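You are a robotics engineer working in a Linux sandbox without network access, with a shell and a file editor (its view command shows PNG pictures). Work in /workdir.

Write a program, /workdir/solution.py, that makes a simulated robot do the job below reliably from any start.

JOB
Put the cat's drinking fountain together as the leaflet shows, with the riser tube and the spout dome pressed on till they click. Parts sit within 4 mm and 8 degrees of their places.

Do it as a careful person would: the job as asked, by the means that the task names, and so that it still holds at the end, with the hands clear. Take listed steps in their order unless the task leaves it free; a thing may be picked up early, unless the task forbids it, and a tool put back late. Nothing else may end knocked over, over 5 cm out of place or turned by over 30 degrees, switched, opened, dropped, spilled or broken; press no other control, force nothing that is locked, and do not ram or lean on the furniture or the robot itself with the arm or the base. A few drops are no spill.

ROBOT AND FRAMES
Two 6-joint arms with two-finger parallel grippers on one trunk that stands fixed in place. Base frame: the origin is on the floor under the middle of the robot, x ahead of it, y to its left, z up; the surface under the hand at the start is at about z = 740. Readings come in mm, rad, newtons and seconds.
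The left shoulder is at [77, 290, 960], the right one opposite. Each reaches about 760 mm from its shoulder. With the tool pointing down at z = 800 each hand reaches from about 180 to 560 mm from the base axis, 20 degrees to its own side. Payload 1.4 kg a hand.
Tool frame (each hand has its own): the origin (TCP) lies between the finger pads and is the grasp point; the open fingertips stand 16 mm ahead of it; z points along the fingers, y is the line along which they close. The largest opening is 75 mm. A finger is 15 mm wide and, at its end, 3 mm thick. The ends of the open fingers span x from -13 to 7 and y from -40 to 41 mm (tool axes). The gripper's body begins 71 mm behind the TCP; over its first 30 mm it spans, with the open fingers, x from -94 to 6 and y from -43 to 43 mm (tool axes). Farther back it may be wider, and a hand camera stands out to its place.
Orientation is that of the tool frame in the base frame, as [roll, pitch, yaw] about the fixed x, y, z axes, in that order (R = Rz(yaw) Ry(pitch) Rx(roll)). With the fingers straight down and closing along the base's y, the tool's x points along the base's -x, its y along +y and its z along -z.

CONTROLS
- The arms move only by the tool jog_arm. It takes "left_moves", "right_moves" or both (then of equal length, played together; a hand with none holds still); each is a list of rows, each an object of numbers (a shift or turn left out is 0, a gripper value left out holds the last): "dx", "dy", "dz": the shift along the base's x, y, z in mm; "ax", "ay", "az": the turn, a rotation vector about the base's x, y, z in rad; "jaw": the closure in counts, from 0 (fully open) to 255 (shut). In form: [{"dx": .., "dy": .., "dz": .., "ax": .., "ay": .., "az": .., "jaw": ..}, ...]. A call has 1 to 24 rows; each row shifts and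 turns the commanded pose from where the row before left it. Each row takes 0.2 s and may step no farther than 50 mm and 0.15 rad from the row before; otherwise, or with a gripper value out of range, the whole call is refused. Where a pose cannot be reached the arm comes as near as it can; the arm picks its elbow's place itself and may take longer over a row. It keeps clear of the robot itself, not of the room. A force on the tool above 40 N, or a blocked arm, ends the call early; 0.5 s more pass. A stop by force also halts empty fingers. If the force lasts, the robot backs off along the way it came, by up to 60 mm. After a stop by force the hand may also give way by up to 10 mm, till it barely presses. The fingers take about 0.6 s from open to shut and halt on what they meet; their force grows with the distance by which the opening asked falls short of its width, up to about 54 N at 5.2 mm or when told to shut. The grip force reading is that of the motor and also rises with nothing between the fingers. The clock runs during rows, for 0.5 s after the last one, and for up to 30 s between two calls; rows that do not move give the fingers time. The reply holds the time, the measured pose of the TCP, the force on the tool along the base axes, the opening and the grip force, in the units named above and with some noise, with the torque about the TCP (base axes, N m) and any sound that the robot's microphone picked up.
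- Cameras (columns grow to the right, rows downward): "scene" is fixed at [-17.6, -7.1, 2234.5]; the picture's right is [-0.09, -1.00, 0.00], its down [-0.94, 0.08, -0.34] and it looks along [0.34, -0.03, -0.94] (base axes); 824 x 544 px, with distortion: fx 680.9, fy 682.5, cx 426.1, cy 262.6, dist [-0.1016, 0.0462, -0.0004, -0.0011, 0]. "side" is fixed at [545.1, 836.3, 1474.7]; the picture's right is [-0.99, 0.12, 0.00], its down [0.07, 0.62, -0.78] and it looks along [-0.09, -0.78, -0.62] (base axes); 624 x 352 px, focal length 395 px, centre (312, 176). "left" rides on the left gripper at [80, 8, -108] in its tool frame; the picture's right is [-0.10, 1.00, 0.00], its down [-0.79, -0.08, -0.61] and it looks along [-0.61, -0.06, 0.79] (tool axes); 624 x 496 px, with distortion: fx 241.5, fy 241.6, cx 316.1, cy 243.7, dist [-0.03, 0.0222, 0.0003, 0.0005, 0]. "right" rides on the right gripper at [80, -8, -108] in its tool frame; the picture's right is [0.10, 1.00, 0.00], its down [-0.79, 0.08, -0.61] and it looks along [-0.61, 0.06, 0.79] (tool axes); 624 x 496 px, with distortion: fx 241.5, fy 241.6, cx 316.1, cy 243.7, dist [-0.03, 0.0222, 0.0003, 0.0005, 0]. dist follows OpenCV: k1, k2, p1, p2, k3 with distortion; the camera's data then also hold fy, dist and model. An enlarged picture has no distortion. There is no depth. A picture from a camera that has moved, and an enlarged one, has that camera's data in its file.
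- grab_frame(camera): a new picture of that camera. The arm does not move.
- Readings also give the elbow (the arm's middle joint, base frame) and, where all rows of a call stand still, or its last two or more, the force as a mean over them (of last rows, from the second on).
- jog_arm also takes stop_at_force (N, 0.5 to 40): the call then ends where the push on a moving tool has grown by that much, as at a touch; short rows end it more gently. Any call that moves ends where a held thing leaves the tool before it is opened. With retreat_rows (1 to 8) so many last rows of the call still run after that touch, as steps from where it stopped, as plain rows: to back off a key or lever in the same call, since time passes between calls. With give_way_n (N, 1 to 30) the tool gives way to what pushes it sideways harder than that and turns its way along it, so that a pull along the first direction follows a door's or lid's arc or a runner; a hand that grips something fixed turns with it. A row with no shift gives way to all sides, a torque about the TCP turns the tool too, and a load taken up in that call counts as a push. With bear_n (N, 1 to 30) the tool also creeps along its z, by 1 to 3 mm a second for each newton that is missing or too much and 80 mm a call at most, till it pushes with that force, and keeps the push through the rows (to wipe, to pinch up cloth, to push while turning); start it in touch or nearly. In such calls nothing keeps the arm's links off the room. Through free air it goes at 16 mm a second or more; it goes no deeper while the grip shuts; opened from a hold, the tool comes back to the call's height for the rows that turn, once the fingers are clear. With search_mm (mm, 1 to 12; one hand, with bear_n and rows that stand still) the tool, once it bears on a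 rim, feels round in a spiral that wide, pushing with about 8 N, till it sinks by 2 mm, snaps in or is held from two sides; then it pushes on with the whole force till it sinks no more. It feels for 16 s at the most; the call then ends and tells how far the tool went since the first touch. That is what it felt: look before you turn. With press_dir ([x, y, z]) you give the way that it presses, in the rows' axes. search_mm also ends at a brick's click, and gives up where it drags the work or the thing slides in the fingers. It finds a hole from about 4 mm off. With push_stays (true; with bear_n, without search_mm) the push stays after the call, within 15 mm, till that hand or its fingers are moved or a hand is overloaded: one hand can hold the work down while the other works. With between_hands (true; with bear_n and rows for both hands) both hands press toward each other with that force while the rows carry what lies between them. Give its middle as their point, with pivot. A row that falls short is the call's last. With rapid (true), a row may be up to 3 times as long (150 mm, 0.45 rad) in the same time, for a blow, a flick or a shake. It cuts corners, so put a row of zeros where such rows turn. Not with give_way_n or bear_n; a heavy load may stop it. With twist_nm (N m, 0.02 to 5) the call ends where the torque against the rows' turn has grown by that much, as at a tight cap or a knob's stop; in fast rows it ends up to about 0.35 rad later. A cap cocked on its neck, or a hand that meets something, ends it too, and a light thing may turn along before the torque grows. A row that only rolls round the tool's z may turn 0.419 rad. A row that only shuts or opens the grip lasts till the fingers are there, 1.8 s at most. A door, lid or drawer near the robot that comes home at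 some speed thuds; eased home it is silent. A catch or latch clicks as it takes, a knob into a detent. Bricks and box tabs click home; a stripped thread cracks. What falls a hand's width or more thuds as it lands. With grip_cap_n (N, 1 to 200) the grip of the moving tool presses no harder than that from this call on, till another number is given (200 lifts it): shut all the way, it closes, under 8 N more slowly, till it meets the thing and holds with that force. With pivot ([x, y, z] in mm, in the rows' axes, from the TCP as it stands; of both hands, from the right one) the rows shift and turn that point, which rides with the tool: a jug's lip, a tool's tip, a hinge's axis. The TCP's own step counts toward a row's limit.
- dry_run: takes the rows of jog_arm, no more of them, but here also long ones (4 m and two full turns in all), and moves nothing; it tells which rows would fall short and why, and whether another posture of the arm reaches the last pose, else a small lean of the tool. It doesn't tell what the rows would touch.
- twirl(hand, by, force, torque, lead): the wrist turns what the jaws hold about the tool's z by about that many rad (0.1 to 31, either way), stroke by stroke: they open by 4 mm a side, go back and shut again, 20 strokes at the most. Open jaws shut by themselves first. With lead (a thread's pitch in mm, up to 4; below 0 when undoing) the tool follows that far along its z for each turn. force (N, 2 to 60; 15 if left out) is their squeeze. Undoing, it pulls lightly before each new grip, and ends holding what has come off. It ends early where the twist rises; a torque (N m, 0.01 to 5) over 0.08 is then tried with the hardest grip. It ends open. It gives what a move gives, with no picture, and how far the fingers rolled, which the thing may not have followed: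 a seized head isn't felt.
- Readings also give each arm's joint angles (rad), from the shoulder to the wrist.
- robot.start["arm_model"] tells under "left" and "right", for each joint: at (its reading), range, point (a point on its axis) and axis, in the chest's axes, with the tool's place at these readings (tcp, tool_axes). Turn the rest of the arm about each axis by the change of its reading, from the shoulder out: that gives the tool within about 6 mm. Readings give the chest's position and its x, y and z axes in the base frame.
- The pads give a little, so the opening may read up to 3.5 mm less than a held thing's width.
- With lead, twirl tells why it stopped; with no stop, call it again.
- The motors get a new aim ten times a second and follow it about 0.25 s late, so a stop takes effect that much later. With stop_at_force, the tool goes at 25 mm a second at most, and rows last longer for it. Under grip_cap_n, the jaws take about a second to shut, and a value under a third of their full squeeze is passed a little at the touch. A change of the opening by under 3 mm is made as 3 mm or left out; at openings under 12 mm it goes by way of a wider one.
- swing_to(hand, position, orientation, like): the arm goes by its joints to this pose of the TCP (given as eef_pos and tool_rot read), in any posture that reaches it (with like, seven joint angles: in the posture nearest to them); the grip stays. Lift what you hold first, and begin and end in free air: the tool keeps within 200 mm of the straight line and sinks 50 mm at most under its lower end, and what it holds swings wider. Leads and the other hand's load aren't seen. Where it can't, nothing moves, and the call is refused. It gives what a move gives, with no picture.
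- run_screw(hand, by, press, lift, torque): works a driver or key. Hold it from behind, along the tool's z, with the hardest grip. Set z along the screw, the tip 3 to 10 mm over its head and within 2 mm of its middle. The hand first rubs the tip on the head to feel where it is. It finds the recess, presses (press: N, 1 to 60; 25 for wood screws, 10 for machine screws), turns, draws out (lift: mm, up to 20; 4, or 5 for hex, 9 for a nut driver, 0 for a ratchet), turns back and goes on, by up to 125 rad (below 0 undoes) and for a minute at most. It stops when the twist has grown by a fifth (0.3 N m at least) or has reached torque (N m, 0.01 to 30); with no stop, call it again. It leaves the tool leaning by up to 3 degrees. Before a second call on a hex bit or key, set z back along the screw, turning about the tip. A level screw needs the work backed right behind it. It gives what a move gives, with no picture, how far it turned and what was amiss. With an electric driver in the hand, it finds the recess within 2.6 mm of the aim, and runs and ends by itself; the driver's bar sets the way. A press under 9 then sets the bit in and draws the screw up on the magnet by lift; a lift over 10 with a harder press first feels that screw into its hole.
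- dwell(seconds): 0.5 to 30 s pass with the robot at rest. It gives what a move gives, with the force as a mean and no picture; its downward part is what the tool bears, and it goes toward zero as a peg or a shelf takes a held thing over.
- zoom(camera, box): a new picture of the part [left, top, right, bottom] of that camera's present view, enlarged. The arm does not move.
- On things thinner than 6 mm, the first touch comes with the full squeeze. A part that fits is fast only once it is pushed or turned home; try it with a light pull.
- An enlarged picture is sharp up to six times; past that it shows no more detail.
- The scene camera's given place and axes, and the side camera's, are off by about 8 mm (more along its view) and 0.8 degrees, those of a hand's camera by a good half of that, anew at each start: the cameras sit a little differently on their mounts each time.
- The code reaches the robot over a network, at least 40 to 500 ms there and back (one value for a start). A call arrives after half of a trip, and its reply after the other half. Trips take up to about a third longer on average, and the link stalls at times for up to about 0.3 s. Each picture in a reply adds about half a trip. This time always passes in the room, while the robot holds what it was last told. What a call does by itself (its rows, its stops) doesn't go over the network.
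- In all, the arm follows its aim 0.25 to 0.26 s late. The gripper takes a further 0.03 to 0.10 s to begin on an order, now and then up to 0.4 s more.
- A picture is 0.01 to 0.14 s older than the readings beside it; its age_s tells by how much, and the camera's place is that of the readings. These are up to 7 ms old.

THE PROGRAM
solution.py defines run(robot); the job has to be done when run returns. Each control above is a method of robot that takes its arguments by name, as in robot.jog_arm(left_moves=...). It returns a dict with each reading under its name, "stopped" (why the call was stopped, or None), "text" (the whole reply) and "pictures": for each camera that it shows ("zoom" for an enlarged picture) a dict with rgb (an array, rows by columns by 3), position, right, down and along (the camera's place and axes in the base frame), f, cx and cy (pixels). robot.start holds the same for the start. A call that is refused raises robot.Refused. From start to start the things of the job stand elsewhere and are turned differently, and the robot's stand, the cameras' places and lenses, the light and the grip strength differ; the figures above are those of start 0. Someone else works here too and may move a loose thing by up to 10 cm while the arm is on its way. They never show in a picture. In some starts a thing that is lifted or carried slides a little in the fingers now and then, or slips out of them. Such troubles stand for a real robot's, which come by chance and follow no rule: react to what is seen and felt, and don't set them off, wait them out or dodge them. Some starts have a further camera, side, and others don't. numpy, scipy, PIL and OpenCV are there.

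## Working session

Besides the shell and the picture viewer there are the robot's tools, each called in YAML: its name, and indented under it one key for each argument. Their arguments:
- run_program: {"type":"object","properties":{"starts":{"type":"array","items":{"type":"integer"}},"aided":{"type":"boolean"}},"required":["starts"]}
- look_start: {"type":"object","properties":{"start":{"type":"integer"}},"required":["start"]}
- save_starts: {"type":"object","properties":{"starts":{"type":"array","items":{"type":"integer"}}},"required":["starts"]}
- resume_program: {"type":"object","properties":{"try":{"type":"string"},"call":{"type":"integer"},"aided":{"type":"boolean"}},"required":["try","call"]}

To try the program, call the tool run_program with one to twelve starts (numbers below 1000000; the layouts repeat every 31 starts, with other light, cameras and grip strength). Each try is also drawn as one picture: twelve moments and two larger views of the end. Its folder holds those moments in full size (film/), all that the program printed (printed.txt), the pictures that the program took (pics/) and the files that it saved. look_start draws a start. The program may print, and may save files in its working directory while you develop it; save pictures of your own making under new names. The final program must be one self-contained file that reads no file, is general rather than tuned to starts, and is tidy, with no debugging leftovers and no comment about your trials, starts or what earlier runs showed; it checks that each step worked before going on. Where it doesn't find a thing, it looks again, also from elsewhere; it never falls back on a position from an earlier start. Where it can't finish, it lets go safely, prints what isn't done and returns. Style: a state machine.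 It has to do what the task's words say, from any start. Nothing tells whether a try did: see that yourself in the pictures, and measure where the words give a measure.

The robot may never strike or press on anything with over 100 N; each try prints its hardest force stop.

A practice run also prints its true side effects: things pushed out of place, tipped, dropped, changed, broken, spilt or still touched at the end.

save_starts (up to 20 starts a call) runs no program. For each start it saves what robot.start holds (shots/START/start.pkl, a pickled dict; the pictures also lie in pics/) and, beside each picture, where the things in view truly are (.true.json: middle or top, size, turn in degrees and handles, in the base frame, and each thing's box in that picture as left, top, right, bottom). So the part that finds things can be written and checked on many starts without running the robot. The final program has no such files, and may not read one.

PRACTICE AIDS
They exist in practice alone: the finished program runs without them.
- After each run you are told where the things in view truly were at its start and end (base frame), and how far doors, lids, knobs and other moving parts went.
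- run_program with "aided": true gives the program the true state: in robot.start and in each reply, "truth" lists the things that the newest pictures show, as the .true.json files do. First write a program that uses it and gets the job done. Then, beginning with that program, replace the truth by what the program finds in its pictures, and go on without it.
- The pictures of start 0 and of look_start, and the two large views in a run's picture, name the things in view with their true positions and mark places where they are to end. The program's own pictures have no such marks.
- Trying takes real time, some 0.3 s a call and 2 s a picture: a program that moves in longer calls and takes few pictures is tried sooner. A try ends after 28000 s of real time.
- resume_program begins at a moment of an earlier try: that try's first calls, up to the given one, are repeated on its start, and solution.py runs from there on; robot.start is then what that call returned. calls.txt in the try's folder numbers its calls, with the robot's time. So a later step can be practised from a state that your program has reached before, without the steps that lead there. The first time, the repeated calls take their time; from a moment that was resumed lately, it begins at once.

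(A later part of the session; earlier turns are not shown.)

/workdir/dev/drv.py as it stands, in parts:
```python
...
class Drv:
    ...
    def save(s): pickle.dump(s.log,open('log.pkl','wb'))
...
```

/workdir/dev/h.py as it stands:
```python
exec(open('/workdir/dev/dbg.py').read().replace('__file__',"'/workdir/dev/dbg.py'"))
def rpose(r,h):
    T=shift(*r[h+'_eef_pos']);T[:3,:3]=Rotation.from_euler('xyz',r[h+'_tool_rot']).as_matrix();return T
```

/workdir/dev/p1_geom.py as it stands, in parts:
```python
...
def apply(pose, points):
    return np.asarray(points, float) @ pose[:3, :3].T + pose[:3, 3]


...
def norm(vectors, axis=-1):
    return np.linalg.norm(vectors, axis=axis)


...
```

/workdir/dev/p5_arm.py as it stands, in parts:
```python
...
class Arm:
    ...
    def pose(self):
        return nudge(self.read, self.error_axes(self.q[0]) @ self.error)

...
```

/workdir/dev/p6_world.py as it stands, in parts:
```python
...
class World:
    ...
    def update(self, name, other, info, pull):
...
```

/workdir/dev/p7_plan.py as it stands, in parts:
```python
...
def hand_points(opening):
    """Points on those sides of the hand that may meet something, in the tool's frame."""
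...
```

View /workdir/runs/023_start12/film.png

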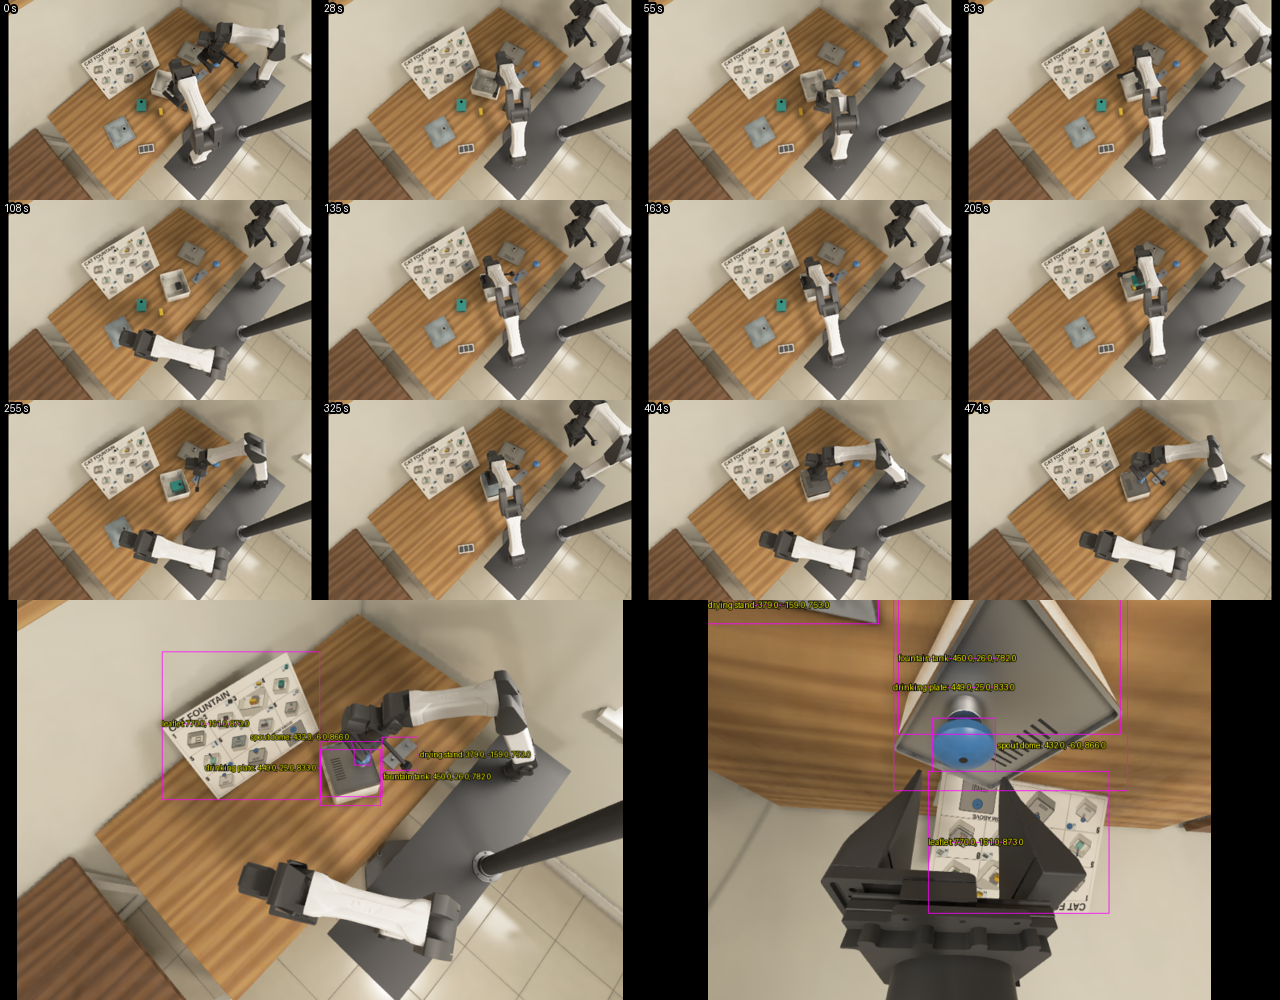

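```bash
cd /workdir; sed -n '/#52 t=/,/#63 t=/p' runs/023_start12/log.txt | grep -E 'foam|jaw|op ' | cut -c1-150 | head -12; sed -n '/carry foam/,/#85 /p' runs/023_start12/log.txt | grep -E 'see.* foam|slants' | cut -c1-150 | head -8;  sed -n '/fit riser/,/#140/p' runs/023_start6/log.txt | cut -c1-150; ls runs/023_start12/ov/0[567]*.jpg runs/023_start6/ov/0[56]*.jpg runs/023_start6/ov/13*.jpg | xargs -n1 basename | tr '\n' ' '
cat > dev/ov.py <<'E'
import sys,glob
from PIL import Image,ImageDraw
items=[]
for a in sys.argv[1:]:
    if '_' in a and not a.endswith('g'): run=glob.glob('/workdir/runs/%s'%a)[0];continue
    if a.isdigit():
        fs=sorted(glob.glob(run+'/ov/*.jpg'),key=lambda f:abs(int(f.split('/')[-1][:-4])-int(a)));items.append(fs[0])
    else: items.append(glob.glob(run+'/'+a)[0])
cols=min(3,len(items)) if len(items)!=4 else 2;rows=(len(items)+cols-1)//cols
w,h=(624,496) if cols<3 else (480,382)
W=Image.new('RGB',(cols*w,rows*h))
for k,f in enumerate(items):
    im=Image.open(f);im.thumbnail((w,h));ImageDraw.Draw(im).text((4,4),'/'.join(f.split('/')[3::2]),fill=(255,255,0));W.paste(im,((k%cols)*w,(k//cols)*h))
W.save('/tmp/m.png')
E
python dev/ov.py 023_start12 55 58 72 023_start6 57 137 023_start18 31
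```

```text
== #52 t=95 real=178 take foam true c=[400.0, 209.0, 755.0] yaw=-39.0 tilt=0 z=[740.0, 770.0] | est [399. 208. 740.] yaw -39.1 lean 0.1
  #53 see left foam m=0.55 sh=1.00 d=[-0.5 -1.4  0.7  0.2 -0.1 -0.3] sd=[1.2 1.9 1.4 0.4 0.4 0.9] 0.1s
  #55 see left foam m=0.48 sh=1.00 d=[-0.1  0.3 -0.4  0.1 -0.0  0.0] sd=[0.8 1.0 1.3 0.4 0.4 0.5] 0.1s
  #56 left {} F [-0.9, -0.5, 0.5] op 23.6 54.8 | 
  #58 see left foam m=0.38 sh=0.70 d=[ 0.2  0.3  0.7  0.8 -0.5  0.1] sd=[1.3 1.3 1.1 1.5 1.5 1.5] 0.3s
!! setback not where expected: foam
== #58 t=100 real=192 recover foam true c=[397.0, 210.0, 790.0] yaw=-39.0 tilt=0 z=[775.0, 805.0] | est [396.1 209.2 775.6] yaw -39.3 lean 0.1
== #61 t=105 real=198 survey foam 
  truth foam {'name': 'foam block', 'centre': [396.0, 210.0, 755.0], 'size': [44.0, 22.0, 30.0], 'yaw': -38.0, 'tilt': 0, 'foot_top_z': [740.0, 770.0]
== #63 t=108 real=204 choose foam true c=[396.0, 210.0, 755.0] yaw=-38.0 tilt=0 z=[740.0, 770.0] | est [396. 210. 740.] yaw -38.0 lean 0.0
  #74 see left foam m=0.59 sh=0.70 d=[ 0.1  0.4  0.1  0.9 -0.5 -0.0] sd=[0.6 0.6 0.6 1.2 1.2 1.3] 0.1s
  slants [([0.0, 1.0], 0.6), ([0.0, 1.0], 1), ([-0.0, -1.0], 0.6)]
  #76 see left foam m=0.70 sh=0.54 d=[ 0.0 -0.1 -0.0  0.0 -0.1  0.0] sd=[0.4 0.4 0.6 0.9 0.9 1.1] 0.0s
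  #79 see left foam m=0.70 sh=0.56 d=[-0.0  0.0 -0.0 -0.1 -0.0 -0.0] sd=[0.4 0.5 0.5 0.8 0.8 1.1] 0.0s
  #82 see left foam m=0.72 sh=0.70 d=[-0.0 -0.0  0.0 -0.1  0.0 -0.0] sd=[0.4 0.4 0.5 0.7 0.8 1.0] 0.0s
== #135 t=215 real=450 fit riser 
  slants [([1.0, 0.0], 1), ([-1.0, 0.0], 1), ([0.7, 0.7], 1)]
  #136 move r [ 12.6  -3.9 -39.6   9.0   8.6  -0.0] -> [-1.3  0.7 -0.7  0.1  0.6  0.1] F [0.3 0.1 0.5] calls 1 
  #137 see right tank m=0.86 sh=0.59 d=[-0.2 -2.1 -0.9 -0.1  0.4 -0.2] sd=[2.7 2.9 1.9 0.6 0.6 0.7] 0.1s
  #137 see right cover m=0.65 sh=0.88 d=[ 0.2 -0.3 -0.1 -0.2 -0.1 -0.2] sd=[0.3 0.3 0.4 0.4 0.3 0.3] 0.1s
  #137 see right riser m=0.39 sh=0.73 d=[-0.2  0.2  0.0  0.1  0.2 -0.0] sd=[0.5 0.3 0.8 0.5 0.7 1.8] 0.2s
!! setback not where expected: riser
== #137 t=218 real=457 recover riser true c=[379.0, -1.0, 843.0] yaw=-44.0 tilt=12 z=[799.0, 886.0] | est [372.6   4.2 799.7] yaw -45.0 lean 11.4
  #138 move r [ 0.0  0.0 23.5  0.0  0.0  0.0] -> [ 0.6  1.0  0.9  0.2 -0.2 -0.0] F [-0.3  0.1  0. ] calls 1 
  #139 see right riser m=0.40 sh=0.73 d=[-0.9  0.3  0.6  0.2  0.5 -0.5] sd=[5.0 5.0 5.1 8.0 8.0 8.2] 0.3s
  #141 right {} F [0.2, -0.1, 0.1] op 24.9 0.0 | heard: thud
  #142 move r [ 0.0  0.0 20.0  0.0  0.0  0.0] -> [ 1.1  0.7  1.5  0.3 -0.3 -0.0] F [-0.3 -0.8  0.4] calls 1 
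== #142 t=223 real=468 survey riser 
  truth riser {'name': 'riser tube', 'centre': [425.0, -23.0, 752.0], 'size': [16.0, 16.0, 85.0], 'yaw': -82.0, 'tilt': 90, 'foot_top_z': [742.0, 762.
== #144 t=228 real=476 finish riser 
== end #144 t=228 real=476 ['pump', 'foam', 'cover']
051.jpg 053.jpg 055.jpg 058.jpg 065.jpg 067.jpg 069.jpg 072.jpg 074.jpg 076.jpg 079.jpg 050.jpg 052.jpg 054.jpg 057.jpg 064.jpg 066.jpg 068.jpg 130.jpg 133.jpg 135.jpg 137.jpg 139.jpg 
```

View /tmp/m.png

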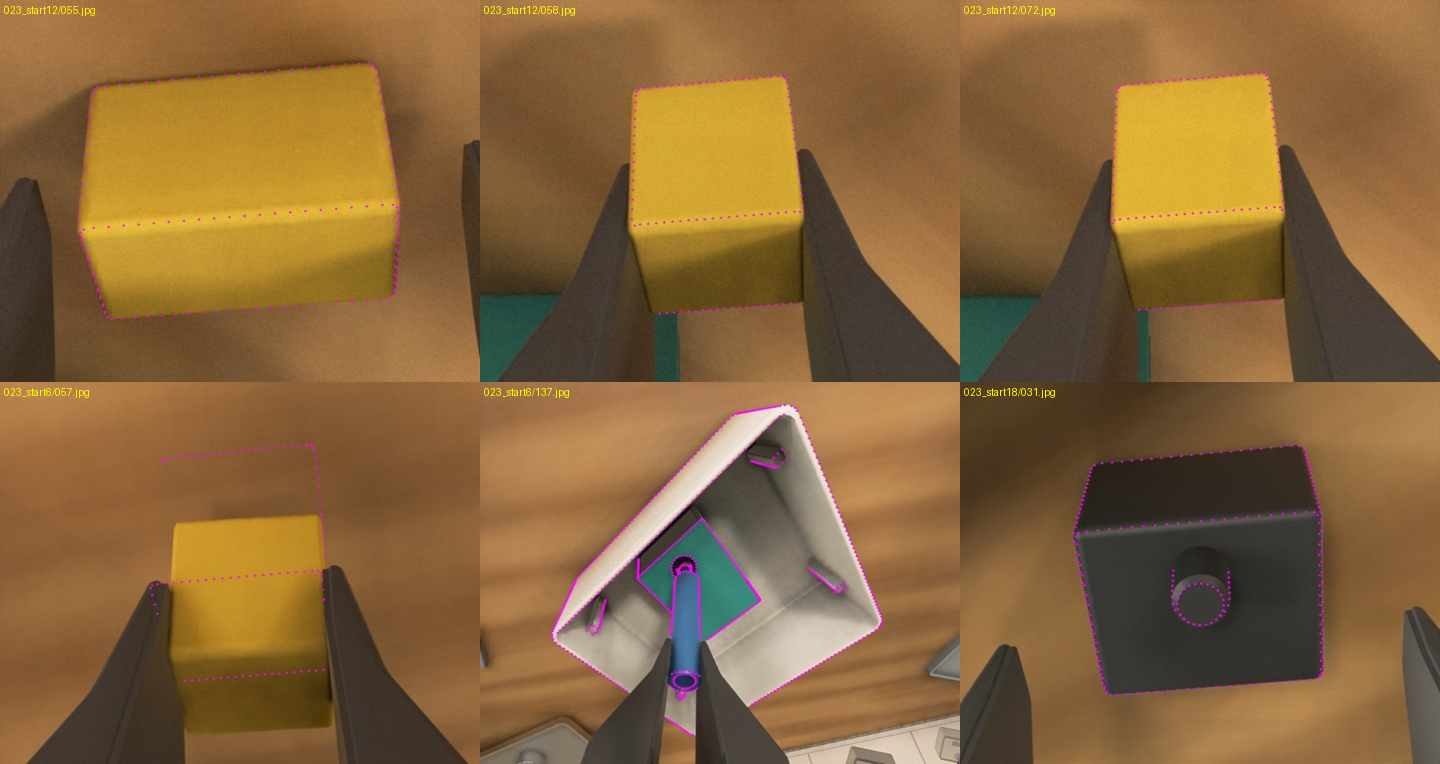

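```bash
cd /workdir; cat > dev/ck.py <<'E'
exec(open('/workdir/dev/h.py').read())
class Fake:
    class Refused(Exception): pass
def load(pat):
    ck=sorted(glob.glob('/workdir/runs/'+pat))[0];r=Fake();r.start=pickle.load(open(os.path.dirname(ck)+'/../start.pkl','rb'))
    job=Job(r);state,n,j,w,arms,side,tr=pickle.load(open(ck,'rb'))
    job.__dict__.update(j);job.world.__dict__.update(w);job.fitted=job.world.fitted
    if job.leg: job.leg=Leg(*job.leg)
    for s in arms: job.arms[s].__dict__.update(arms[s])
    job.arm=job.arms.get(side);return job,tr
E
cat > /tmp/t5.py <<'E'
exec(open('/workdir/dev/ck.py').read())
job,tr=load('023_start18/ck/0032_rec*');w=job.world;T=job.arm.pose;print(T,job.arm.opening,deg(np.arccos(-T[2,2])))
for k in ('tank','filter','foam'):
    P=apply(inv(T)@w.pose(k),SHAPES[k].points);H=hand_points(job.arm.opening)
    d=norm(P[:,None]-H[None]);i,j=np.unravel_index(d.argmin(),d.shape);print(k,d.min(),P[i],H[j])
P=apply(inv(T)@w.pose('tank'),SHAPES['tank'].points);P=P[apply(np.eye(4),SHAPES['tank'].points)[:,2]>84.9];print(P[::12].round(0))
E
python /tmp/t5.py; ls runs/023_start18/film
```

```text
[[ -0.9    0.43  -0.01 258.47]
 [  0.43   0.9    0.    92.38]
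 [  0.01   0.    -1.   776.91]
 [  0.     0.     0.     1.  ]] 63.5 0.4272979256638069
tank 8.9983449486075 [-87.37 -52.1  -48.63] [-81.5  -54.53 -55.  ]
filter 94.8171299634855 [ 67.58 106.25  20.96] [ 5.84 35.47  8.  ]
foam 123.62479749672893 [-92.28 160.96   6.95] [-81.5   54.53 -55.  ]
[[ -88.  -51.  -49.]
 [-120.  -58.  -49.]
 [-156.  -61.  -50.]
 [-192.  -63.  -50.]
 [-228.  -66.  -50.]
 [-255.  -57.  -50.]
 [-258.  -21.  -50.]
 [-260.   14.  -50.]
 [-263.   50.  -50.]
 [-257.   79.  -50.]
 [-221.   82.  -49.]
 [-185.   85.  -49.]
 [-148.   87.  -49.]
 [-112.   90.  -49.]
 [ -97.   68.  -49.]
 [ -94.   33.  -49.]
 [ -91.   -3.  -49.]
 [ -89.  -39.  -49.]]
00_0s.png
01_24s.png
02_44s.png
03_65s.png
04_86s.png
05_107s.png
06_127s.png
07_148s.png
08_173s.png
09_204s.png
10_234s.png
11_255s.png
```

```bash
cd /workdir; grep -E '^#(30|32|42|43|52|53) ' runs/023_start18/joints.txt; cat > /tmp/t5.py <<'E'
exec(open('/workdir/dev/ck.py').read())
job,tr=load('023_start18/ck/0032_rec*');a=job.arm;print({k:v for k,v in a.reply.items() if k.startswith('left')},job.leg.width,a.root)
T=a.pose;F=a.force;tau=np.array(a.reply['left_torque'])*1000;r=np.cross(F,tau)/(F@F);print('line in tool',T[:3,:3].T@r,T[:3,:3].T@F)
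print(inv(T)@job.world.pose('pump'))
print(apply(T,[(96,10,-95),(96,-11,-95),(96,31,-95)]))
E
python /tmp/t5.py; python - <<'E'
from PIL import Image
im=Image.open('/workdir/runs/023_start18/film/03_65s.png');print(im.size)
E
```

```text
#30 l follow 5 lead [  8 103  11 -86  27  18] moved [  7  87   8 -78  18   8] lag [ 2 16  3 -8 10  9] sag [ 2 -0 -2 -1 -2 -0] F [-0.6  0.   0.8] op 63.9
#32 l follow 7 lead [  -1  129   36 -144   15   16] moved [  -1   92   29 -107    6   11] lag [ -1  37   7 -37   9   5] sag [ 2  0 -2 -0 -2 -0] F [-1.4  2.6  6.7] op 63.5
#42 l follow 7 lead [  11  120   44 -152   18   15] moved [   6   83   36 -123    6   13] lag [  4  37   8 -29  12   2] sag [ 0  0 -1 -3 -3  1] F [-0.8  2.2  7.2] op 63.5
#43 l relax 1 lead [0 0 0 0 0 0] moved [-3 -3 -1  2 -2  1] lag [ 3  3  1 -2  2 -1] sag [  0   9  -1 -12  -3  -1] F [-0.3  0.5  1.2] op 63.5
#52 l follow 6 lead [   1  115   47 -149   17    1] moved [   1   80   35 -115    9    2] lag [  1  35  12 -33   8  -1] sag [-0 -3 -0 -3 -2  0] F [-2.   3.1  9.1] op 64.5
#53 l relax 1 lead [0 0 0 0 0 0] moved [ 0 -2 -1  4 -2  0] lag [-0  2  1 -4  2 -0] sag [ -0   6   1 -12  -2   0] F [-1.2  1.4  3.3] op 64.5
{'left_eef_pos': [253.1, 85.1, 776.0], 'left_tool_rot': [-3.079, 0.0, 2.736], 'left_wrist_force': [-1.4, 2.6, 6.7], 'left_torque': [-0.68, -0.47, 0.07], 'left_opening': 63.5, 'left_finger_force': 0.1, 'left_joint angles': [0.752, 0.49, 0.0, 2.098, 0.532, 1.511, 0.349], 'left_elbow': [164.9, 201.1, 1192.8], "left joints allow a turn about the tool's z of": [1.571, -1.745]} 44 [ 60.  299.9 960. ]
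line in tool [-91.44 -48.43 -46.  ] [ 2.43  1.76 -6.68]
[[ 0.    1.    0.01 -4.96]
 [ 1.   -0.    0.   -0.89]
 [ 0.    0.01 -1.   36.86]
 [ 0.    0.    0.    1.  ]]
[[176.58 142.12 872.63]
 [167.58 123.15 872.59]
 [185.58 161.1  872.66]]
(640, 400)
```

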